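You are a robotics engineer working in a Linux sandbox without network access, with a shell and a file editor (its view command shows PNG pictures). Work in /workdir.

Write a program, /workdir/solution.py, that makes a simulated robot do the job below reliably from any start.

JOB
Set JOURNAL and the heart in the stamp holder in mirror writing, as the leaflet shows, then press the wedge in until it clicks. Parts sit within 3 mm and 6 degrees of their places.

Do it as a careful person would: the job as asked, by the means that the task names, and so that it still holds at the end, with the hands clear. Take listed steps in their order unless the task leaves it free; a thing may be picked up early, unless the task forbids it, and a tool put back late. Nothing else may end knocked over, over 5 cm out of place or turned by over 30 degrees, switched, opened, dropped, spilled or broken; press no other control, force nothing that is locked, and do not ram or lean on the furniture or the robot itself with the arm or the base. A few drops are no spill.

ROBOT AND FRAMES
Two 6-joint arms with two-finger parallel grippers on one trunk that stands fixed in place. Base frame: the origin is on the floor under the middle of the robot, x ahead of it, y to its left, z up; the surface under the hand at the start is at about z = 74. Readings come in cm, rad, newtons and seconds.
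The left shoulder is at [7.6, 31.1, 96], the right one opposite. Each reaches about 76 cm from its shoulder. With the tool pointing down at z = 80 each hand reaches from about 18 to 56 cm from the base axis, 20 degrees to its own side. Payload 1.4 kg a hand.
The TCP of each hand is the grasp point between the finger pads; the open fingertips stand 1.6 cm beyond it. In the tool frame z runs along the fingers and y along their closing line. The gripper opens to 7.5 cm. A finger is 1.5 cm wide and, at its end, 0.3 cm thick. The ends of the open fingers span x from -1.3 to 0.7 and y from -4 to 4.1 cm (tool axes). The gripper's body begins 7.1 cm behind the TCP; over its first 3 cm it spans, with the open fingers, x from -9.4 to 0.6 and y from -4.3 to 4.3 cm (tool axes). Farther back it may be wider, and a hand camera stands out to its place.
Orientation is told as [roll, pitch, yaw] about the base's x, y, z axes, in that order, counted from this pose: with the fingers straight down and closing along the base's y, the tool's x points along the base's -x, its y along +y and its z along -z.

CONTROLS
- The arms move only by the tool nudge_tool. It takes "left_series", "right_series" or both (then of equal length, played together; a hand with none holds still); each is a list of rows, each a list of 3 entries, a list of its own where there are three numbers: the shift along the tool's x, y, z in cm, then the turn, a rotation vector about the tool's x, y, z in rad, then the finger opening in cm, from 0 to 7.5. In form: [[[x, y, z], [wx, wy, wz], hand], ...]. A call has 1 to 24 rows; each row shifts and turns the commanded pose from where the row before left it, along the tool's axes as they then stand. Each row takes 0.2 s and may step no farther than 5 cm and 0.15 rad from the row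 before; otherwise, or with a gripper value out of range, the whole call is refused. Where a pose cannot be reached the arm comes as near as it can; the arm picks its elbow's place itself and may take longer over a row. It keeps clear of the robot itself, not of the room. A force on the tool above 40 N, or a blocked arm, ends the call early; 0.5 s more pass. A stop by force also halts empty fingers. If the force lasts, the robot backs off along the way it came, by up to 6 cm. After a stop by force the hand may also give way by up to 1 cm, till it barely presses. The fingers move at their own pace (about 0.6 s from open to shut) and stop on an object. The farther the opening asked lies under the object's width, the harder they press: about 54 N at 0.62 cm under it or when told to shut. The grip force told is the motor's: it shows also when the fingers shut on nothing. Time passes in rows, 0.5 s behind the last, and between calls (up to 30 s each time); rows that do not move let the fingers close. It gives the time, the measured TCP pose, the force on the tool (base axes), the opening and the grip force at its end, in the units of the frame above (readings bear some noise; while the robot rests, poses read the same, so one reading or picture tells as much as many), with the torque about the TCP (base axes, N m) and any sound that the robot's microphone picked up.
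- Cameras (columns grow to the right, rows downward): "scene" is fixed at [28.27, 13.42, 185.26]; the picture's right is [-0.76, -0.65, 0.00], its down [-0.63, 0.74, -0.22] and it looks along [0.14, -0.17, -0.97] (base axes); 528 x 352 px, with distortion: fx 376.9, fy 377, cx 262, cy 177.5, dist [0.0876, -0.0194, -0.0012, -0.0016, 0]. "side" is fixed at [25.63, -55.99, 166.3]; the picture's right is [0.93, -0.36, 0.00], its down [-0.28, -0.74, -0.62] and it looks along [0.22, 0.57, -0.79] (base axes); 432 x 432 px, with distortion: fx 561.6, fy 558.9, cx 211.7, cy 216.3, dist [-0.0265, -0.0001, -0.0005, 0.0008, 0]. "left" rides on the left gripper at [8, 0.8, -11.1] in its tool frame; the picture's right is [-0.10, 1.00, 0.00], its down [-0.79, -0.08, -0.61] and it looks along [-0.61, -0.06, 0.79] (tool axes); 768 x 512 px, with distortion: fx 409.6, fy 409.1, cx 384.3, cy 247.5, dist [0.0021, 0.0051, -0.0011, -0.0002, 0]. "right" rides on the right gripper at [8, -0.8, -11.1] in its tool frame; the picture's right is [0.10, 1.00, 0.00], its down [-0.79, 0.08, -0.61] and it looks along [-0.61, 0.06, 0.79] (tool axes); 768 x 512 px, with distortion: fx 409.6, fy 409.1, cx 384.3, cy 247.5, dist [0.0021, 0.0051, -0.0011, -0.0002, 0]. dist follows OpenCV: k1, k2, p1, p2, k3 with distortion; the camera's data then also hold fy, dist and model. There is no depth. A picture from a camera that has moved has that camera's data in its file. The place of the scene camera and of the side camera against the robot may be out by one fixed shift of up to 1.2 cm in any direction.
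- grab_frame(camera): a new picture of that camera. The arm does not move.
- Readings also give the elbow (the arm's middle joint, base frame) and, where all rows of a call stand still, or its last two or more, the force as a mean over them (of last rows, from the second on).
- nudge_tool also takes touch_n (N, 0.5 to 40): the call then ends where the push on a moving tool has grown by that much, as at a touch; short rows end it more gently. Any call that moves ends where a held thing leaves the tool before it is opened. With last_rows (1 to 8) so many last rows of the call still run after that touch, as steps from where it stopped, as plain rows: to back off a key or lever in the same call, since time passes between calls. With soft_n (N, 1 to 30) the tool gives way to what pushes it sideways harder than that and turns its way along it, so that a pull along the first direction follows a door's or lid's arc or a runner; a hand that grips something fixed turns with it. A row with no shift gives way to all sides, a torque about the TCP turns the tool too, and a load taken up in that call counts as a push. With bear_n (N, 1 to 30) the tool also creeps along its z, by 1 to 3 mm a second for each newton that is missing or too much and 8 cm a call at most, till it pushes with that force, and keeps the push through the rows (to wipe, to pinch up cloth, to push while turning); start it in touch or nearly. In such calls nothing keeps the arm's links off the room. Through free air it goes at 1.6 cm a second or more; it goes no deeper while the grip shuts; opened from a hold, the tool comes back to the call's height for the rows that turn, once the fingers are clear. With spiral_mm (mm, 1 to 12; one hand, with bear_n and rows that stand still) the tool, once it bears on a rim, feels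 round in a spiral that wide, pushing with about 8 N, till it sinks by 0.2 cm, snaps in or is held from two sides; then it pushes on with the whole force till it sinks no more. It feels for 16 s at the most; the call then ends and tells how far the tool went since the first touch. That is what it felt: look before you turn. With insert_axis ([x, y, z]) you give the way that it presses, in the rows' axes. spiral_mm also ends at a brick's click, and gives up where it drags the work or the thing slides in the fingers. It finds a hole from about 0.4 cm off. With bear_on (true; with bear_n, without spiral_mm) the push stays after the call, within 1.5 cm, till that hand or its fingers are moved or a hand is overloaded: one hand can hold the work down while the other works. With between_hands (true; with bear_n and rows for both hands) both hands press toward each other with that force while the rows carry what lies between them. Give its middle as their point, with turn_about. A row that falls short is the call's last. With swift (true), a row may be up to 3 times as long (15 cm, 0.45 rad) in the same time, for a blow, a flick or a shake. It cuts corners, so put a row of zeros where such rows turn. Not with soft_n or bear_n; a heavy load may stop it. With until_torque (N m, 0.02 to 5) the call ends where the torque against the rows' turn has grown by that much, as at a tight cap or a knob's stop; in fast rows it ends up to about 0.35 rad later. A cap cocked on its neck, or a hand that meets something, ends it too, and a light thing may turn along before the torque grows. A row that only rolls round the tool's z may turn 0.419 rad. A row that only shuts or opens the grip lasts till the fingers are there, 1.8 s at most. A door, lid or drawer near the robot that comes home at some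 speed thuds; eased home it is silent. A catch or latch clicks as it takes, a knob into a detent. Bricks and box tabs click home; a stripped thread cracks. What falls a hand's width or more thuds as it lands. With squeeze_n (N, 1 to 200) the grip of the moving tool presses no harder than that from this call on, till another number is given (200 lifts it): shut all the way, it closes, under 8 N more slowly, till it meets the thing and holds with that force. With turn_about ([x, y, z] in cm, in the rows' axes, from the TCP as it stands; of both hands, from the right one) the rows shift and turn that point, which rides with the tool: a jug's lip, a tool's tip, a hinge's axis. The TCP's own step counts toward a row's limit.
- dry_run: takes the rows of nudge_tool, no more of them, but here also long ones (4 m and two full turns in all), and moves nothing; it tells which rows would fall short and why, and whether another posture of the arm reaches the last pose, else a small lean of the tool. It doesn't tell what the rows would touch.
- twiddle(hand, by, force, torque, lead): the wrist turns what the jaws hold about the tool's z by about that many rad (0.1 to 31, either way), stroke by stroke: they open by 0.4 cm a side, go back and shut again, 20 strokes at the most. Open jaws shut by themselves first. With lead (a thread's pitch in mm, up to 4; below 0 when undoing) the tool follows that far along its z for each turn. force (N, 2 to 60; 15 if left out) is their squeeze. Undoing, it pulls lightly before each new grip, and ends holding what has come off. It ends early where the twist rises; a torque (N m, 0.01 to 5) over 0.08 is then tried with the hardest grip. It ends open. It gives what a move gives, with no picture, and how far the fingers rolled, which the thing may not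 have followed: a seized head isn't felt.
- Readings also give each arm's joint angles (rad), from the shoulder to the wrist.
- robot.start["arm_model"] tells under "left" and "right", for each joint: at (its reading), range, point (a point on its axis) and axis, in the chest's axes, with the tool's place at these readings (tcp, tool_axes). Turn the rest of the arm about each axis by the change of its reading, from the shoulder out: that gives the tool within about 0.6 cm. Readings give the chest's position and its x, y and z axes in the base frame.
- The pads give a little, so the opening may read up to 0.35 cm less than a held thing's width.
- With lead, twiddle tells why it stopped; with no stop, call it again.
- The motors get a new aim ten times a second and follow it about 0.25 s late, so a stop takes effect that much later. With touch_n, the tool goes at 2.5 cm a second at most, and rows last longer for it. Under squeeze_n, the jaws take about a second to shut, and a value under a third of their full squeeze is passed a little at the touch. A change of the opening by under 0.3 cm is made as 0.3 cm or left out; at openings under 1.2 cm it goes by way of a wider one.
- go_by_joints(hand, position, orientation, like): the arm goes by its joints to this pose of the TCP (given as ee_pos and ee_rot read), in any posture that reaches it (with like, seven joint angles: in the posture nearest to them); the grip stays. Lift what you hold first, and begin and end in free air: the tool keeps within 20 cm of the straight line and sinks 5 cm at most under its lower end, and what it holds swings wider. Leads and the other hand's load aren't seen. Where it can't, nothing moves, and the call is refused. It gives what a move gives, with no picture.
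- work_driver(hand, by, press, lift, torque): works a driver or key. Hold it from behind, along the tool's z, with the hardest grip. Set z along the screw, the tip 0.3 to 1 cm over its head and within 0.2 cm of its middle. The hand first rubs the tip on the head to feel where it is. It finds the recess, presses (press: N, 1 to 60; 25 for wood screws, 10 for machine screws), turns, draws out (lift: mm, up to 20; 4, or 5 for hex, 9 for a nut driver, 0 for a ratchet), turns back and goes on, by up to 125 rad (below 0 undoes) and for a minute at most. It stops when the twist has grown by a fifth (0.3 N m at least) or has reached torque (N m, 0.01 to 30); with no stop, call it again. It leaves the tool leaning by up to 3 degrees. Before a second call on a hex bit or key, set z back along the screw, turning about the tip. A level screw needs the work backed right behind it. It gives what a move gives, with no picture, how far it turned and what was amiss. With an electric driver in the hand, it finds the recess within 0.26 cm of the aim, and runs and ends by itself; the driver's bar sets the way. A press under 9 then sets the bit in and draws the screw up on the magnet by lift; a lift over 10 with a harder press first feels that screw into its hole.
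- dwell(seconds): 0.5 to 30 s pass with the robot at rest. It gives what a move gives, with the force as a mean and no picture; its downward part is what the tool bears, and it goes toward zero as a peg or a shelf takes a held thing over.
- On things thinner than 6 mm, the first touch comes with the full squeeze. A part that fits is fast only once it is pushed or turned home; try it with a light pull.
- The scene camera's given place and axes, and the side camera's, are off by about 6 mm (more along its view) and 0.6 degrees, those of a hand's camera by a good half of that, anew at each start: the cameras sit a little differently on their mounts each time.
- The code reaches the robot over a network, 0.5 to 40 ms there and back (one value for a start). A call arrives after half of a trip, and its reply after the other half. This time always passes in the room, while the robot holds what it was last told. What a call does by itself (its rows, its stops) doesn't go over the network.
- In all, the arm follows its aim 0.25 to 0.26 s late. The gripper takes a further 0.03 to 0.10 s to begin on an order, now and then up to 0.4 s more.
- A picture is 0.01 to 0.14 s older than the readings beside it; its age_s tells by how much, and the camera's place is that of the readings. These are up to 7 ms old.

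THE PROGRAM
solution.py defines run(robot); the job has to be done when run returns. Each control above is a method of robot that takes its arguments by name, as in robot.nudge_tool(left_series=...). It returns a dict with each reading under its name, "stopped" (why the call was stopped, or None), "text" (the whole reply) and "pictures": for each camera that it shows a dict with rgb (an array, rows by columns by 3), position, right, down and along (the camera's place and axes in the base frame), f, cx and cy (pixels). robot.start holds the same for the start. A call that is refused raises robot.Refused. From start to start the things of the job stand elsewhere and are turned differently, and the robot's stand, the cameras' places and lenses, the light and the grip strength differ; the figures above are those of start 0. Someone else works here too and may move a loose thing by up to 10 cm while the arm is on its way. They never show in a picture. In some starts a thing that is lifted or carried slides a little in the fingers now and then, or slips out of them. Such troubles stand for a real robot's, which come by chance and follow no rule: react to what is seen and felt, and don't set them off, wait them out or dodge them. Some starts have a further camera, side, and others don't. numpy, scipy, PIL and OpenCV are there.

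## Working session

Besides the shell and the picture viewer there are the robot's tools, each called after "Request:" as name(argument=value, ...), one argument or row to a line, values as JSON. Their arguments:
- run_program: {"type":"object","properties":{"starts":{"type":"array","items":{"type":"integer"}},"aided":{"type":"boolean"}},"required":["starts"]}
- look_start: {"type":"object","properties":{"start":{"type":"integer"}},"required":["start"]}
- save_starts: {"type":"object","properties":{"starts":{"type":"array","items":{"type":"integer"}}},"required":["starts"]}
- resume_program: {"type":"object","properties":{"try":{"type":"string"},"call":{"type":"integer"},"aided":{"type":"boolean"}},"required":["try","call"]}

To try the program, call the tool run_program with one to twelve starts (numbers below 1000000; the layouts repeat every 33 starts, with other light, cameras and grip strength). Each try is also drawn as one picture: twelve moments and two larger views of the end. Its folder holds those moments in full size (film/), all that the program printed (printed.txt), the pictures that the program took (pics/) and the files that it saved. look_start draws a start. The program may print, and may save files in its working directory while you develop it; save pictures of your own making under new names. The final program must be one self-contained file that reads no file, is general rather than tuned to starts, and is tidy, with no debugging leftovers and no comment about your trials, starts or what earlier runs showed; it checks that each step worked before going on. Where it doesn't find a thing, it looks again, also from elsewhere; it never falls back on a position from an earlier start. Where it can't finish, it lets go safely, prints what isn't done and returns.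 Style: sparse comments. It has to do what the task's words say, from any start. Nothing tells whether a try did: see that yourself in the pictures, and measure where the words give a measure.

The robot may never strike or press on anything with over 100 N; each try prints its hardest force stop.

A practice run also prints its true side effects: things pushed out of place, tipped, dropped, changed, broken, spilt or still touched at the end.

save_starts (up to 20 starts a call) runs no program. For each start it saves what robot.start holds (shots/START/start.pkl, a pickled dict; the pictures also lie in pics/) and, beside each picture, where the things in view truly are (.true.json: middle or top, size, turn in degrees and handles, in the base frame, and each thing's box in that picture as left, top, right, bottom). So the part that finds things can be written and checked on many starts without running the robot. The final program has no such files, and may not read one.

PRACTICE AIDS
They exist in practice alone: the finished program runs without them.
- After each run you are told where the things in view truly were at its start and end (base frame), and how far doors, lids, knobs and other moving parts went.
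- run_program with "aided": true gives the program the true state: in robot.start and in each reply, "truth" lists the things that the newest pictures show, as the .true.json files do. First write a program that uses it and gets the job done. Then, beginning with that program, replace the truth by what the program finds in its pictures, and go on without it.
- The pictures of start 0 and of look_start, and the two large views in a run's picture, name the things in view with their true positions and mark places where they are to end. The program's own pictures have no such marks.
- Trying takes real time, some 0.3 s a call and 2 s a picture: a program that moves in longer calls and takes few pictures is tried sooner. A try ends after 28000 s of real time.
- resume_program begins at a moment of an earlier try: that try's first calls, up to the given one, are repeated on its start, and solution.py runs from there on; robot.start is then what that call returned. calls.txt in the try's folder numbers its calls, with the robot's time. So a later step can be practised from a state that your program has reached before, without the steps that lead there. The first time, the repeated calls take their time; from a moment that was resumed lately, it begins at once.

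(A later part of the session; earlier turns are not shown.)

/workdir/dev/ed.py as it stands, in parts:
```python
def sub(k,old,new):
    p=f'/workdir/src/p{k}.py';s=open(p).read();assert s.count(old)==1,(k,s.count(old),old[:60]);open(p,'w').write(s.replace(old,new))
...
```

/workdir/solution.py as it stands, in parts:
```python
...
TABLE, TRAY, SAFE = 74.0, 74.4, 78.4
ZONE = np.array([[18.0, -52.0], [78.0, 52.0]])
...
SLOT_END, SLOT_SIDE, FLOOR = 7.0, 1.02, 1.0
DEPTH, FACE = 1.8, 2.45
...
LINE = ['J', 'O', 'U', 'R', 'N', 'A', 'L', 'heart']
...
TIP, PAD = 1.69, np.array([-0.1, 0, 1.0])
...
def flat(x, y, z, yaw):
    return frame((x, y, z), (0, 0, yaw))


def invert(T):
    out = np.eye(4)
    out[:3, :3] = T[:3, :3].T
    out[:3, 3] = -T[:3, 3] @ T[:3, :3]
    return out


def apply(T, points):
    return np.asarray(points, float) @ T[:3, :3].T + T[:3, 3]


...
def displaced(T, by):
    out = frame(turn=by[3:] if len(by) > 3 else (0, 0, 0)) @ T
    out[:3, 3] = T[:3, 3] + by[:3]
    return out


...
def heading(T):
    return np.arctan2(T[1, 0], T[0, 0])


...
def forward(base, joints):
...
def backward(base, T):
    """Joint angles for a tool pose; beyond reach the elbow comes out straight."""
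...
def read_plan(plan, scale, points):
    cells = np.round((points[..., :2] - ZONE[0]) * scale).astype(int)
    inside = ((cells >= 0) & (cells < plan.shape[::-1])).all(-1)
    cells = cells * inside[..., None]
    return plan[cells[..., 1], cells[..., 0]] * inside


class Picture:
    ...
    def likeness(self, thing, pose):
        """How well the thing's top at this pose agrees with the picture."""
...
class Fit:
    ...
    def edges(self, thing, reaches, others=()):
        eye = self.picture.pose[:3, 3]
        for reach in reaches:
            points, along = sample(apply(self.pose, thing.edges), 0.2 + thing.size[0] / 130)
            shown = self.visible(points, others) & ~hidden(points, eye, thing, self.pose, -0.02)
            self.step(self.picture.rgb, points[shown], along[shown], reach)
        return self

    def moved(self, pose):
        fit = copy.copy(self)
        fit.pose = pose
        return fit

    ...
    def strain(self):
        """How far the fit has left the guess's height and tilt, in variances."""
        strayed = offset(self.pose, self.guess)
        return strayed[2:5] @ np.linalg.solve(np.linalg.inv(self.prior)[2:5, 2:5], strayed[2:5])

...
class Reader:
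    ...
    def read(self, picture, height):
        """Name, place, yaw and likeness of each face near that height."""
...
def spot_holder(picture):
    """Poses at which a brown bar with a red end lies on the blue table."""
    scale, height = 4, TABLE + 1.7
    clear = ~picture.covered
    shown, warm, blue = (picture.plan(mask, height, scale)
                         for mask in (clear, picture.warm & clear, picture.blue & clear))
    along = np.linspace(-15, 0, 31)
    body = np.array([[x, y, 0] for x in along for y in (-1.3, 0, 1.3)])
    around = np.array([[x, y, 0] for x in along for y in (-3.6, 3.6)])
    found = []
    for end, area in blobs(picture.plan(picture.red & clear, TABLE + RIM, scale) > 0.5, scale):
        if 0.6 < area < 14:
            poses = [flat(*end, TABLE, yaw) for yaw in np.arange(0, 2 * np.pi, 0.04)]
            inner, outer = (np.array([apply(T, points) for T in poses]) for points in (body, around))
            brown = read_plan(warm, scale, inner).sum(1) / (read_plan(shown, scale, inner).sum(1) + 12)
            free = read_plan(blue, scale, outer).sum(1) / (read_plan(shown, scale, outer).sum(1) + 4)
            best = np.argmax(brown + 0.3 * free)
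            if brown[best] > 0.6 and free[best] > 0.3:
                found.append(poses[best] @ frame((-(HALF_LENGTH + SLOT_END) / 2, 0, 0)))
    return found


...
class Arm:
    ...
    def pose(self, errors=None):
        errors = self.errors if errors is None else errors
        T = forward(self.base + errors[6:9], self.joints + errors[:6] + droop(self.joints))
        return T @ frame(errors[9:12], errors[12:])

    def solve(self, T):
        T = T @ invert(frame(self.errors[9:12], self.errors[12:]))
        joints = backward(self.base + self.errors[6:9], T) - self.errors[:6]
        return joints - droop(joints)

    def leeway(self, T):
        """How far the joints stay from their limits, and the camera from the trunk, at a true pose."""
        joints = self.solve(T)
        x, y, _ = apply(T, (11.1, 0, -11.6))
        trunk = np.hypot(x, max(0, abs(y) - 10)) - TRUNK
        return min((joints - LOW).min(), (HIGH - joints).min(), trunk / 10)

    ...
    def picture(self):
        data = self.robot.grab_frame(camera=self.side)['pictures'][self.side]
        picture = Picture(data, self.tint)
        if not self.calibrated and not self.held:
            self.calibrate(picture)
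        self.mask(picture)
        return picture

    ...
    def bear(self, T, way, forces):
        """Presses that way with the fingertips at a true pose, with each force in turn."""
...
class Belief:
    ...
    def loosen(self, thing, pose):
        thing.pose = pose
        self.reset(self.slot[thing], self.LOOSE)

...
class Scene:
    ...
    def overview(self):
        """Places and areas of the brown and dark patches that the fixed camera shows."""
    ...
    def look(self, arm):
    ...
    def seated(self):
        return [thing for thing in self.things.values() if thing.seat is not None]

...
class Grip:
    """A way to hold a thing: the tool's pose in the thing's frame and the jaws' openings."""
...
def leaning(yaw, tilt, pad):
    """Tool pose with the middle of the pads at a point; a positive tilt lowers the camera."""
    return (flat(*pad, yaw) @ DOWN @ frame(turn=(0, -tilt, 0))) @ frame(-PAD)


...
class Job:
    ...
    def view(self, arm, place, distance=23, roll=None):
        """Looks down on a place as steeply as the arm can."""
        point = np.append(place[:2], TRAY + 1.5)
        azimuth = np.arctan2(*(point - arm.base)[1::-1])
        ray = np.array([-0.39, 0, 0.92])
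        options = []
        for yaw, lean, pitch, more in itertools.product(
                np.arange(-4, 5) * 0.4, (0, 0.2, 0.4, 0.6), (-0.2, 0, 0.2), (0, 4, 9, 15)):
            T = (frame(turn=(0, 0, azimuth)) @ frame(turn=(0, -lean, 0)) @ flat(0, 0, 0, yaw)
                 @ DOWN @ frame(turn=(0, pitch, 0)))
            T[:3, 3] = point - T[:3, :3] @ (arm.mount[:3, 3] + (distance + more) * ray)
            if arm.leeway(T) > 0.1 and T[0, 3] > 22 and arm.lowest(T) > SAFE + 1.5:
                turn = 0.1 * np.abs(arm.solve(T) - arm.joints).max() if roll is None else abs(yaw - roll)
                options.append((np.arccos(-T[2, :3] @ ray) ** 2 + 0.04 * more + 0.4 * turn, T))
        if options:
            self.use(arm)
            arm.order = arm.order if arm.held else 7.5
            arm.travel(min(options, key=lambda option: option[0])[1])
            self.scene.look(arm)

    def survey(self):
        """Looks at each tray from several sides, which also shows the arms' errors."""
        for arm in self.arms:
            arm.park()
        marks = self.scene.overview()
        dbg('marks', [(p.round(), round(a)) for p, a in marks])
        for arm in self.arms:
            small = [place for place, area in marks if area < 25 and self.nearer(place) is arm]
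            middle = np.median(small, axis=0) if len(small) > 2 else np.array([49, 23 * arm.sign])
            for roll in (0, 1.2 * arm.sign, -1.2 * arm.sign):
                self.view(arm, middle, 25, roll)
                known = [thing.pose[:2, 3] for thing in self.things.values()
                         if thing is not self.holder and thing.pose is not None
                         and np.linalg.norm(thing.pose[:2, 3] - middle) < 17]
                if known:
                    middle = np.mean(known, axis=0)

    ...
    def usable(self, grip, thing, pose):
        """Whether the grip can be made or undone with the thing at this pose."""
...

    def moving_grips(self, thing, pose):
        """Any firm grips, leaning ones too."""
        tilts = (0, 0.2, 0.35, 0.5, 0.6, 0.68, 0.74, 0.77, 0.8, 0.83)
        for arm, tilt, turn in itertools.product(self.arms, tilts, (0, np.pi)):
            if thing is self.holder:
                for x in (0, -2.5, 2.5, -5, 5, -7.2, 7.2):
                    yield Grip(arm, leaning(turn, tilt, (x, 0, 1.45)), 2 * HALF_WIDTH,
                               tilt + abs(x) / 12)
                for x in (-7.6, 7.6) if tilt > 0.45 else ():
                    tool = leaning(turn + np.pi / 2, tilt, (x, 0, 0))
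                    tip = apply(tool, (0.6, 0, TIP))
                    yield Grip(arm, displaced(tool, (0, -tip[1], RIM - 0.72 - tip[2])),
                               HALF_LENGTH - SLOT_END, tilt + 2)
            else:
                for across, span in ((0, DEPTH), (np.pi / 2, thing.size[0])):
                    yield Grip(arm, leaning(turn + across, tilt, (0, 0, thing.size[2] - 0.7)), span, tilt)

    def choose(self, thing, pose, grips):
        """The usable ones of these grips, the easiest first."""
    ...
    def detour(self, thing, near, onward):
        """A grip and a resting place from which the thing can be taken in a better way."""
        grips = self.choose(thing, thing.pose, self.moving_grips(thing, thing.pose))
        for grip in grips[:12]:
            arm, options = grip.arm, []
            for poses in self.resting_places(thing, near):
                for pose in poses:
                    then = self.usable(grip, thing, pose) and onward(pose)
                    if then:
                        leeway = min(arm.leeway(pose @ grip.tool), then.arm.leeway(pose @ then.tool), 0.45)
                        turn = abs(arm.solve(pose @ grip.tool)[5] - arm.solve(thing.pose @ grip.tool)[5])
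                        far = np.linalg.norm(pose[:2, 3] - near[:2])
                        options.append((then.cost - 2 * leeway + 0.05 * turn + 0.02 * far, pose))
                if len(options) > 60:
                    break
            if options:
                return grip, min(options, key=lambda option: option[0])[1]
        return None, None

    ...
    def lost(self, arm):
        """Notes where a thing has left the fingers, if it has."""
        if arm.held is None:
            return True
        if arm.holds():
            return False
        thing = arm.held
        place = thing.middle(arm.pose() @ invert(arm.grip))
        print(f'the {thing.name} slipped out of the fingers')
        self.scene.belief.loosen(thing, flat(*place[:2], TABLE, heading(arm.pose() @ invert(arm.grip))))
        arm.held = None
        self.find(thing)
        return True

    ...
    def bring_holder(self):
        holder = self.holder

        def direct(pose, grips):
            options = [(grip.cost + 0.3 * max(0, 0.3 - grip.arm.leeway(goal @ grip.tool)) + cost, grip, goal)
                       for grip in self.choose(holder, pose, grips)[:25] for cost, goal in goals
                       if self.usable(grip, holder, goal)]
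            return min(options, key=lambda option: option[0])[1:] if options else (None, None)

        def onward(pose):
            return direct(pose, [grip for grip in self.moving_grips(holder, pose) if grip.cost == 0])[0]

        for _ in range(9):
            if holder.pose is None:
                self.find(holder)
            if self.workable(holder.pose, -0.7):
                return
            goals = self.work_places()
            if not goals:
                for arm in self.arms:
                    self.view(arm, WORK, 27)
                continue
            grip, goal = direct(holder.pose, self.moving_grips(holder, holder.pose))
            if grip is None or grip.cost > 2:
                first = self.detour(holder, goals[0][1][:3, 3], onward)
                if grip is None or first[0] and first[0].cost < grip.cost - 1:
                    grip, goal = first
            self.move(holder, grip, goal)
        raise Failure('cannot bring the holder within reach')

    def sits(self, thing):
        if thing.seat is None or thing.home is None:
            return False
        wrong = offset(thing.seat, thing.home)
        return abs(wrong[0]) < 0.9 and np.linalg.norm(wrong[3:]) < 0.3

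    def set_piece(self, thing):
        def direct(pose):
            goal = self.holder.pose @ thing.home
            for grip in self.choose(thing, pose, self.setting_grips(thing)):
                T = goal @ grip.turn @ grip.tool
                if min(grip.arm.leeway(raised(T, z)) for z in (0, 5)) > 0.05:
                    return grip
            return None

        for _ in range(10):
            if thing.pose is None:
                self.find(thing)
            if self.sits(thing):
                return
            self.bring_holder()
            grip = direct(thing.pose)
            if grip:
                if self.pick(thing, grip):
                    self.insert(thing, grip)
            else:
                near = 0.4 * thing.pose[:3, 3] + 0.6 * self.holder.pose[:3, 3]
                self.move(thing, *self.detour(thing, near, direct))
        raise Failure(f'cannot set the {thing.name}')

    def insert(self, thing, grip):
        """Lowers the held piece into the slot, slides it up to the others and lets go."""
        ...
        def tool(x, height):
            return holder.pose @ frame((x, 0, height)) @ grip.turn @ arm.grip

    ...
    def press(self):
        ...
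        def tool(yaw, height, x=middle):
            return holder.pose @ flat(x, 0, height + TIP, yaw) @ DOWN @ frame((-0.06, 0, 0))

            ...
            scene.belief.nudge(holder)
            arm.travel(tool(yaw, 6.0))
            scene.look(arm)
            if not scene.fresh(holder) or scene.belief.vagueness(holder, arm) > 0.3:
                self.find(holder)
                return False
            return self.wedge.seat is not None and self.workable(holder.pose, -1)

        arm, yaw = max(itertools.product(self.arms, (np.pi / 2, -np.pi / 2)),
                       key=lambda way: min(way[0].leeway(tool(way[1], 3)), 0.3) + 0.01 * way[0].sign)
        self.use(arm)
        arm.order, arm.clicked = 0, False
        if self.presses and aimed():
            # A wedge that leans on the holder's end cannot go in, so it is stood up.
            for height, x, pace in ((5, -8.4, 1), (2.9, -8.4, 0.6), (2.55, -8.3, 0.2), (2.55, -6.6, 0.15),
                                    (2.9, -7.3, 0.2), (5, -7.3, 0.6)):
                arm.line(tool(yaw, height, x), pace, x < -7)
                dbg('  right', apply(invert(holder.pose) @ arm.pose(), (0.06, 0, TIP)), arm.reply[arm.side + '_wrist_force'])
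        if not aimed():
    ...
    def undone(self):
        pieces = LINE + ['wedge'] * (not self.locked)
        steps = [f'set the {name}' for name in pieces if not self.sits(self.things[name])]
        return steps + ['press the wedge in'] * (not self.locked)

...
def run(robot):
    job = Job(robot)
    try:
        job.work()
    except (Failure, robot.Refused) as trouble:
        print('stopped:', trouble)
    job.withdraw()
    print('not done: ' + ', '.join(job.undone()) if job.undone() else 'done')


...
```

```bash
cd /workdir && r=$(ls -d runs/036* | tail -1); echo $r; grep -v -e like $r/dbg.txt | sed -n '30,75p' | cut -c1-170; grep -n -B4 -A3 SURPRISE $r/dbg.txt | cut -c1-200
```

```text
runs/036_start94
 40  at grip [-0.02  0.05  0.07]
 41  shut 3.56 [-0.13  0.04  0.11]
 42   hand holder 0.52 241 [ 0.12  0.   -0.05  0.    0.02 -0.  ]
 42  look left O0.9  w [-0. -0. -0.]
 42 PUT holder [30.5  2.  74. ] -1.57
 45   hand holder 0.47 240 [ 0.12 -0.   -0.02  0.    0.01 -0.  ]
 45  look left   w [0. 0. 0.]
 47   down [ 0.08 -0.03  0.19]
 51    holder 0.72 254 ends 22 23 True 74.81 75.08
 51  look left ho0.7  w [-0.    0.    0.01]
 51 PICK J left [47.17  3.73 74.4 ] -1.88 tilt 0.00 span 1.80 at [-0.6   0.    3.09]
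 53    holder 0.76 273 ends 24 27 True 62.74 55.31
 53  look left ho0.8 O0.9 J1.0  w [-0.   -0.01  0.  ]
 55  at grip [-0.07 -0.13  0.01]
 56  shut 1.68 [-0.09 -0.07  0.05]
 57   hand J 0.36 22 [-0.05  0.   -0.02 -0.   -0.01  0.  ]
 57    holder 0.62 137 ends 0 0 True 53.44 52.35
 57  look left ho0.6 N1.0 O1.0 E0.9  w [ 0.02  0.01 -0.  ]
 59   hand J 0.45 22 [-0.01 -0.   -0.    0.   -0.01 -0.  ]
 59    holder 0.81 199 ends 46 48 True 65.31 54.46
 59  look left ho0.8 O0.9  w [-0.    0.01  0.01]
 59 INSERT J [-2.84  0.02  4.74] 0.06
 62   lower 2.85 [ 0.02 -0.07 -0.01] [-0.8, 0.6, 0.5]
 63   hand J 0.45 22 [-0.01 -0.   -0.    0.   -0.01 -0.  ]
 63    holder 0.86 129 ends 0 0 True 60.71 59.98
 63  look left ho0.9  w [0.   0.02 0.01]
 63   hover [ 0.01 -0.    2.81]
 65   ready [0.1  0.03 2.67]
 66   lower 1.60 [-0.09  0.02 -0.05] [3.1, -6.7, 0.1]
 69   slid [ 0.19 -0.01  1.57] [-0.4, 1.0, -0.4]
 70   lower 1.00 [-0.06 -0.05  0.23] [-0.5, 0.7, 2.4]
 74    holder 0.68 256 ends 11 11 True 76.75 77.33
 74  look left ho0.7  w [-0.  0.  0.]
 74 find J [30.65 -4.14]
 77    holder 0.74 318 ends 34 34 True 72.30 61.60
 77  look right ho0.7 J@6.36,0.02 w [0.01 0.01 0.01]
 77 PICK O left [41.66  5.46 74.39] -1.88 tilt 0.00 span 1.80 at [-0.34  0.    3.09]
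 80    holder 0.70 223 ends 26 30 True 53.92 52.69
 80  look left ho0.7 O1.0  w [-0.05 -0.02 -0.02]
 82  at grip [ 0.09 -0.08  0.07]
 83  shut 1.72 [ 0.03 -0.06  0.17]
 84   hand O 0.39 28 [-0.09 -0.01 -0.06  0.    0.01 -0.  ]
 84    holder 0.80 195 ends 25 28 True 51.27 47.01
 84  look left ho0.8 N0.9 E0.9  w [ 0.03  0.03 -0.  ]
 86   hand O 0.50 28 [ 0.02  0.    0.01  0.    0.01 -0.  ]
 86    holder 0.80 180 ends 29 30 True 67.74 56.19
```

```bash
cd /workdir && cat dev/build.py && cp solution.py tmp/solution_036.py && cp -r src tmp/src_036 && python dev/build.py final && wc -l solution.py && awk 'length > 100 {print FILENAME": "FNR": "length}' src/*.py | wc -l && awk 'length > 100 {print FNR": "length": "$0}' solution.py; python -m pyflakes solution.py 2>&1 | head; python - <<'E'
import ast,re,collections
s=open('/workdir/solution.py').read()
t=ast.parse(s)
stores=collections.Counter();loads=collections.Counter()
for n in ast.walk(t):
    if isinstance(n,ast.Name): (stores if isinstance(n.ctx,ast.Store) else loads)[n.id]+=1
    elif isinstance(n,ast.Attribute): (stores if isinstance(n.ctx,ast.Store) else loads)[n.attr]+=1
    elif isinstance(n,(ast.FunctionDef,ast.ClassDef)): stores[n.name]+=1
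    elif isinstance(n,ast.arg): stores[n.arg]+=1
print([k for k in stores if not loads[k]])
for f in ast.walk(t):
    if isinstance(f,ast.FunctionDef):
        st={n.id for n in ast.walk(f) if isinstance(n,ast.Name) and isinstance(n.ctx,ast.Store)}|{a.arg for a in f.args.args}
        ld={n.id for n in ast.walk(f) if isinstance(n,ast.Name) and isinstance(n.ctx,ast.Load)}
        u=st-ld-{'_','self'}
        if u: print(f.name,u)
E
```

```text
import sys,re
src=''.join(open(f'/workdir/src/p{k}.py').read() for k in (1,2,3,4,5))
open('/workdir/tmp/lib.py','w').write(src+open('/workdir/dev/shim.py').read())
if 'final' in sys.argv: out=''.join(l for l in src.splitlines(True) if not re.match(r'\s*dbg\(',l) and not l.rstrip().endswith('#D'))
else: out=src+open('/workdir/dev/shim.py').read()+(open(sys.argv[1]).read() if len(sys.argv)>1 else '')
compile(out,'solution.py','exec');open('/workdir/solution.py','w').write(out);print(len(out.splitlines()),'lines')
1665 lines
1665 solution.py
41
570: 101:             inner, outer = (np.array([apply(T, points) for T in poses]) for points in (body, around))
571: 103:             brown = read_plan(warm, scale, inner).sum(1) / (read_plan(shown, scale, inner).sum(1) + 12)
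572: 101:             free = read_plan(blue, scale, outer).sum(1) / (read_plan(shown, scale, outer).sum(1) + 4)
586: 103:     dark = cv2.morphologyEx(dark, cv2.MORPH_OPEN, cv2.getStructuringElement(cv2.MORPH_ELLIPSE, (7, 7)))
651: 103:         """How far the joints stay from their limits, and the camera from the trunk, at a true pose."""
704: 104:         ways = [np.clip((joints[k] - joints[max(0, k - 4)]) / 0.002, -1, 1) for k in range(len(joints))]
706: 104:         self.swing = next((q[0] for q in joints[::-1] if abs(q[0] - joints[-1][0]) > 0.008), self.swing)
712: 109:             self.command = forward(self.base, backward(self.base, self.command) - 0.9 * short + 0.55 * small)
713: 102:             self.play = np.clip(self.play + 0.08 * ways[-1] * small, 0.3 * self.PLAY, 2.5 * self.PLAY)
727: 105:         """Corrects until the tool is that near T, along the tool's axes; each try asks a little less."""
737: 106:         tips = np.array([apply(forward(self.base, joints + 1e-3 * e), (0, 0, TIP)) for e in np.eye(7, 6)])
1005: 112:             fits = [fit.moved(displaced(pose, turn * swing)).edges(thing, (3, 2, 2)) for turn in (0, -0.1, 0.1)]
1014: 102:         around = np.array([[x, y, 0] for x in np.arange(-15, 16) / 5 for y in np.arange(-15, 16) / 5])
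1090: 105:                     if all(other is thing or abs(x - other.seat[0, 3]) > 0.7 for other in self.seated()):
1091: 106:                         thing.seat, thing.seen = flat(x, y, FLOOR, yaw - heading(holder.pose)), self.clock
1128: 109:                 score = rough.quality + fit.quality + picture.likeness(wedge, fit.pose) - 0.01 * fit.strain()
1164: 101:         self.things, self.holder, self.wedge = self.scene.things, self.scene.holder, self.scene.wedge
1187: 105:                 turn = 0.1 * np.abs(arm.solve(T) - arm.joints).max() if roll is None else abs(yaw - roll)
1221: 106:             for place, area in sorted(self.scene.overview(), key=lambda m: abs(np.log(m[1] / size)))[:20]:
1222: 103:                 if size / 6 < area < size * 6 and all(np.linalg.norm(place - p) > 2.5 for p in others):
1281: 106:                     yield Grip(arm, leaning(turn + across, tilt, (0, 0, thing.size[2] - 0.7)), span, tilt)
1320: 107:                         leeway = min(arm.leeway(pose @ grip.tool), then.arm.leeway(pose @ then.tool), 0.45)
1321: 105:                         turn = abs(arm.solve(pose @ grip.tool)[5] - arm.solve(thing.pose @ grip.tool)[5])
1331: 101:         """Carries a thing to a place on the table; with no grip for it, looks at it more closely."""
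1390: 104:         self.scene.belief.loosen(thing, flat(*place[:2], TABLE, heading(arm.pose() @ invert(arm.grip))))
1403: 102:         """Sets the held thing down on the table; false if it does not get there and is still held."""
1443: 102:             for arm, yaw in zip(self.arms, (0, np.pi)) for x in (-SLOT_END, SLOT_END) for z in (4, 9))
1448: 101:         for x, y, turn in itertools.product(range(-4, 7), range(-10, 7, 2), np.arange(-2, 3) * 0.15):
1460: 109:             options = [(grip.cost + 0.3 * max(0, 0.3 - grip.arm.leeway(goal @ grip.tool)) + cost, grip, goal)
1466: 104:             return direct(pose, [grip for grip in self.moving_grips(holder, pose) if grip.cost == 0])[0]
1545: 104:             front = min([SLOT_END] + [other.seat[0, 3] - other.size[0] / 2 for other in scene.seated()])
1604: 101:                        key=lambda way: min(way[0].leeway(tool(way[1], 3)), 0.3) + 0.01 * way[0].sign)
1609: 106:             for height, x, pace in ((5, -8.4, 1), (2.9, -8.4, 0.6), (2.55, -8.3, 0.2), (2.55, -6.6, 0.15),
1619: 102:             if not arm.bear(tool(yaw, 3.2), way, range(2 if force == 8 else force - 2, force + 1, 2)):
1635: 106:             waiting = [self.things[name] for name in LINE + ['wedge'] if not self.sits(self.things[name])]
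python3.13: No module named pyflakes
['run', '__init__', '_']
moving_grips {'pose'}
```

```bash
cd /workdir && cat dev/ed.py && cat > tmp/tidy.py <<'E'
import sys; sys.path.insert(0,'/workdir/dev')
from ed import *
sub(2,'''            inner, outer = (np.array([apply(T, points) for T in poses]) for points in (body, around))
            brown = read_plan(warm, scale, inner).sum(1) / (read_plan(shown, scale, inner).sum(1) + 12)
            free = read_plan(blue, scale, outer).sum(1) / (read_plan(shown, scale, outer).sum(1) + 4)
''','''            brown, free = share(warm, poses, body, 12), share(blue, poses, around, 4)
''')
sub(2,'''    around = np.array([[x, y, 0] for x in along for y in (-3.6, 3.6)])
    found = []
''','''    around = np.array([[x, y, 0] for x in along for y in (-3.6, 3.6)])

    def share(plan, poses, points, doubt):
        places = np.array([apply(T, points) for T in poses])
        hits, count = (read_plan(each, scale, places).sum(1) for each in (plan, shown))
        return hits / (count + doubt)

    found = []
''')
sub(2,'''    dark = cv2.morphologyEx(dark, cv2.MORPH_OPEN, cv2.getStructuringElement(cv2.MORPH_ELLIPSE, (7, 7)))
''','''    disc = cv2.getStructuringElement(cv2.MORPH_ELLIPSE, (7, 7))
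    dark = cv2.morphologyEx(dark, cv2.MORPH_OPEN, disc)
''')
sub(3,'"""How far the joints stay from their limits, and the camera from the trunk, at a true pose."""',
      '"""How far, at a true pose, the joints are from their limits and the camera from the trunk."""'.replace('How far, at a true pose, the joints are from their limits and the camera from the trunk.','The least room, at a true pose, of a joint to its limit or the camera to the trunk.'))
sub(3,'''        ways = [np.clip((joints[k] - joints[max(0, k - 4)]) / 0.002, -1, 1) for k in range(len(joints))]
''','''        ways = [np.clip((q - joints[max(0, k - 4)]) / 0.002, -1, 1) for k, q in enumerate(joints)]
''')
sub(3,'''        self.swing = next((q[0] for q in joints[::-1] if abs(q[0] - joints[-1][0]) > 0.008), self.swing)
''','''        self.swing = next((q[0] for q in joints[::-1] if abs(q[0] - joints[-1][0]) > 0.008),
                          self.swing)
''')
sub(3,'''            self.command = forward(self.base, backward(self.base, self.command) - 0.9 * short + 0.55 * small)
            self.play = np.clip(self.play + 0.08 * ways[-1] * small, 0.3 * self.PLAY, 2.5 * self.PLAY)
''','''            told = backward(self.base, self.command)
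            self.command = forward(self.base, told - 0.9 * short + 0.55 * small)
            play = self.play + 0.08 * ways[-1] * small
            self.play = np.clip(play, 0.3 * self.PLAY, 2.5 * self.PLAY)
''')
sub(3,'"""Corrects until the tool is that near T, along the tool\'s axes; each try asks a little less."""','"""Corrects until the tool is that near T along its axes, asking less each time."""')
sub(3,'''        tips = np.array([apply(forward(self.base, joints + 1e-3 * e), (0, 0, TIP)) for e in np.eye(7, 6)])
''','''        tips = np.array([apply(forward(self.base, joints + 1e-3 * e), (0, 0, TIP))
                         for e in np.eye(7, 6)])
''')
sub(4,'''            fits = [fit.moved(displaced(pose, turn * swing)).edges(thing, (3, 2, 2)) for turn in (0, -0.1, 0.1)]
''','''            fits = [fit.moved(displaced(pose, turn * swing)).edges(thing, (3, 2, 2))
                    for turn in (0, -0.1, 0.1)]
''')
sub(4,'''        around = np.array([[x, y, 0] for x in np.arange(-15, 16) / 5 for y in np.arange(-15, 16) / 5])
''','''        around = np.array([[x / 5, y / 5, 0] for x in range(-15, 16) for y in range(-15, 16)])
''')
sub(4,'''                    if all(other is thing or abs(x - other.seat[0, 3]) > 0.7 for other in self.seated()):
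                        thing.seat, thing.seen = flat(x, y, FLOOR, yaw - heading(holder.pose)), self.clock
''','''                    taken = [other.seat[0, 3] for other in self.seated() if other is not thing]
                    if all(abs(x - there) > 0.7 for there in taken):
                        thing.seat = flat(x, y, FLOOR, yaw - heading(holder.pose))
                        thing.seen = self.clock
''')
sub(4,'''                score = rough.quality + fit.quality + picture.likeness(wedge, fit.pose) - 0.01 * fit.strain()
''','''                score = (rough.quality + fit.quality + picture.likeness(wedge, fit.pose)
                         - 0.01 * fit.strain())
''')
sub(5,'''        self.things, self.holder, self.wedge = self.scene.things, self.scene.holder, self.scene.wedge
''','''        self.things = self.scene.things
        self.holder, self.wedge = self.scene.holder, self.scene.wedge
''')
sub(5,'''                turn = 0.1 * np.abs(arm.solve(T) - arm.joints).max() if roll is None else abs(yaw - roll)
''','''                turn = (0.1 * np.abs(arm.solve(T) - arm.joints).max() if roll is None
                        else abs(yaw - roll))
''')
sub(5,'''            middle = np.median(small, axis=0) if len(small) > 2 else np.array([49, 23 * arm.sign])
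''','''            half = ZONE.mean(0) + (0, arm.sign * ZONE[1, 1] / 2)
            middle = np.median(small, axis=0) if len(small) > 2 else half
''')
sub(5,'''            for place, area in sorted(self.scene.overview(), key=lambda m: abs(np.log(m[1] / size)))[:20]:
                if size / 6 < area < size * 6 and all(np.linalg.norm(place - p) > 2.5 for p in others):
                    yield place, 22
''','''            marks = sorted(self.scene.overview(), key=lambda mark: abs(np.log(mark[1] / size)))
            for place, area in marks[:20]:
                unexplained = all(np.linalg.norm(place - other) > 2.5 for other in others)
                if unexplained and size / 6 < area < size * 6:
                    yield place, 22
''')
sub(5,'def moving_grips(self, thing, pose):','def moving_grips(self, thing):')
sub(5,'''                for across, span in ((0, DEPTH), (np.pi / 2, thing.size[0])):
                    yield Grip(arm, leaning(turn + across, tilt, (0, 0, thing.size[2] - 0.7)), span, tilt)
''','''                pad = (0, 0, thing.size[2] - 0.7)
                for across, span in ((0, DEPTH), (np.pi / 2, thing.size[0])):
                    yield Grip(arm, leaning(turn + across, tilt, pad), span, tilt)
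''')
sub(5,'self.moving_grips(thing, thing.pose)','self.moving_grips(thing)')
sub(5,'''            arm, options = grip.arm, []
''','''            arm, options = grip.arm, []
            roll = arm.solve(thing.pose @ grip.tool)[5]
''')
sub(5,'''                        leeway = min(arm.leeway(pose @ grip.tool), then.arm.leeway(pose @ then.tool), 0.45)
                        turn = abs(arm.solve(pose @ grip.tool)[5] - arm.solve(thing.pose @ grip.tool)[5])
''','''                        leeway = min(0.45, *(g.arm.leeway(pose @ g.tool) for g in (grip, then)))
                        turn = abs(arm.solve(pose @ grip.tool)[5] - roll)
''')
sub(5,'"""Carries a thing to a place on the table; with no grip for it, looks at it more closely."""','"""Carries a thing to a place on the table; with no grip for it, takes a closer look."""')
sub(5,'''        thing = arm.held
        place = thing.middle(arm.pose() @ invert(arm.grip))
        print(f'the {thing.name} slipped out of the fingers')
        self.scene.belief.loosen(thing, flat(*place[:2], TABLE, heading(arm.pose() @ invert(arm.grip))))
''','''        thing, pose = arm.held, arm.pose() @ invert(arm.grip)
        print(f'the {thing.name} slipped out of the fingers')
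        self.scene.belief.loosen(thing, flat(*thing.middle(pose)[:2], TABLE, heading(pose)))
''')
sub(5,'"""Sets the held thing down on the table; false if it does not get there and is still held."""','"""Sets the held thing down on the table; false if it is still held."""')
sub(5,'''            for arm, yaw in zip(self.arms, (0, np.pi)) for x in (-SLOT_END, SLOT_END) for z in (4, 9))
''','''            for arm, yaw in zip(self.arms, (0, np.pi))
            for x in (-SLOT_END, SLOT_END) for z in (4, 9))
''')
sub(5,'''        for x, y, turn in itertools.product(range(-4, 7), range(-10, 7, 2), np.arange(-2, 3) * 0.15):
''','''        turns = np.arange(-2, 3) * 0.15
        for x, y, turn in itertools.product(range(-4, 7), range(-10, 7, 2), turns):
''')
sub(5,'''            options = [(grip.cost + 0.3 * max(0, 0.3 - grip.arm.leeway(goal @ grip.tool)) + cost, grip, goal)
                       for grip in self.choose(holder, pose, grips)[:25] for cost, goal in goals
                       if self.usable(grip, holder, goal)]
''','''            options = []
            for grip, (cost, goal) in itertools.product(self.choose(holder, pose, grips)[:25], goals):
                if self.usable(grip, holder, goal):
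                    tight = 0.3 * max(0, 0.3 - grip.arm.leeway(goal @ grip.tool))
                    options.append((grip.cost + tight + cost, grip, goal))
'''.replace('''            options = []
            for grip, (cost, goal) in itertools.product(self.choose(holder, pose, grips)[:25], goals):''','''            options, grips = [], self.choose(holder, pose, grips)[:25]
            for grip, (cost, goal) in itertools.product(grips, goals):'''))
sub(5,'[grip for grip in self.moving_grips(holder, pose) if grip.cost == 0]','[grip for grip in self.moving_grips(holder) if grip.cost == 0]')
sub(5,'self.moving_grips(holder, holder.pose)','self.moving_grips(holder)')
sub(5,'''            front = min([SLOT_END] + [other.seat[0, 3] - other.size[0] / 2 for other in scene.seated()])
''','''            backs = [other.seat[0, 3] - other.size[0] / 2 for other in scene.seated()]
            front = min([SLOT_END] + backs)
''')
sub(5,'''        arm, yaw = max(itertools.product(self.arms, (np.pi / 2, -np.pi / 2)),
                       key=lambda way: min(way[0].leeway(tool(way[1], 3)), 0.3) + 0.01 * way[0].sign)
''','''        def ease(way):
            return min(way[0].leeway(tool(way[1], 3)), 0.3) + 0.01 * way[0].sign

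        arm, yaw = max(itertools.product(self.arms, (np.pi / 2, -np.pi / 2)), key=ease)
''')
sub(5,'''            for height, x, pace in ((5, -8.4, 1), (2.9, -8.4, 0.6), (2.55, -8.3, 0.2), (2.55, -6.6, 0.15),
                                    (2.9, -7.3, 0.2), (5, -7.3, 0.6)):
''','''            for height, x, pace in ((5, -8.4, 1), (2.9, -8.4, 0.6), (2.55, -8.3, 0.2),
                                    (2.55, -6.6, 0.15), (2.9, -7.3, 0.2), (5, -7.3, 0.6)):
''')
sub(5,'''            if not arm.bear(tool(yaw, 3.2), way, range(2 if force == 8 else force - 2, force + 1, 2)):
''','''            ramp = range(2 if force == 8 else force - 2, force + 1, 2)
            if not arm.bear(tool(yaw, 3.2), way, ramp):
''')
sub(5,'''            waiting = [self.things[name] for name in LINE + ['wedge'] if not self.sits(self.things[name])]
            if waiting:
                self.set_piece(waiting[0])
''','''            waiting = self.unset(LINE + ['wedge'])
            if waiting:
                self.set_piece(self.things[waiting[0]])
''')
sub(5,'''        pieces = LINE + ['wedge'] * (not self.locked)
        steps = [f'set the {name}' for name in pieces if not self.sits(self.things[name])]
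''','''        steps = [f'set the {name}' for name in self.unset(LINE + ['wedge'] * (not self.locked))]
''')
sub(5,'''    def set_piece(self, thing):''','''    def unset(self, names):
        return [name for name in names if not self.sits(self.things[name])]

    def set_piece(self, thing):''')
sub(5,'    except (Failure, robot.Refused) as trouble:','    except (Failure, robot.Refused, np.linalg.LinAlgError, cv2.error) as trouble:')
E
python tmp/tidy.py && grep -n moving_grips dev/*.py src/*.py | cut -c1-140; python dev/build.py final && awk 'length > 100 {print FNR": "length": "$0}' solution.py
```

```text
def sub(k,old,new):
    p=f'/workdir/src/p{k}.py';s=open(p).read();assert s.count(old)==1,(k,s.count(old),old[:60]);open(p,'w').write(s.replace(old,new))
def span(k,a,b,new):
    p=f'/workdir/src/p{k}.py';s=open(p).read();assert s.count(a)==1,(k,s.count(a),a);i=s.index(a);j=s.index(b,i+1) if b else len(s);open(p,'w').write(s[:i]+new+s[j:])
src/p5.py:140:    def moving_grips(self, thing):
src/p5.py:188:        grips = self.choose(thing, thing.pose, self.moving_grips(thing))
src/p5.py:351:            return direct(pose, [grip for grip in self.moving_grips(holder) if grip.cost == 0])[0]
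src/p5.py:363:            grip, goal = direct(holder.pose, self.moving_grips(holder))
1694 lines
```

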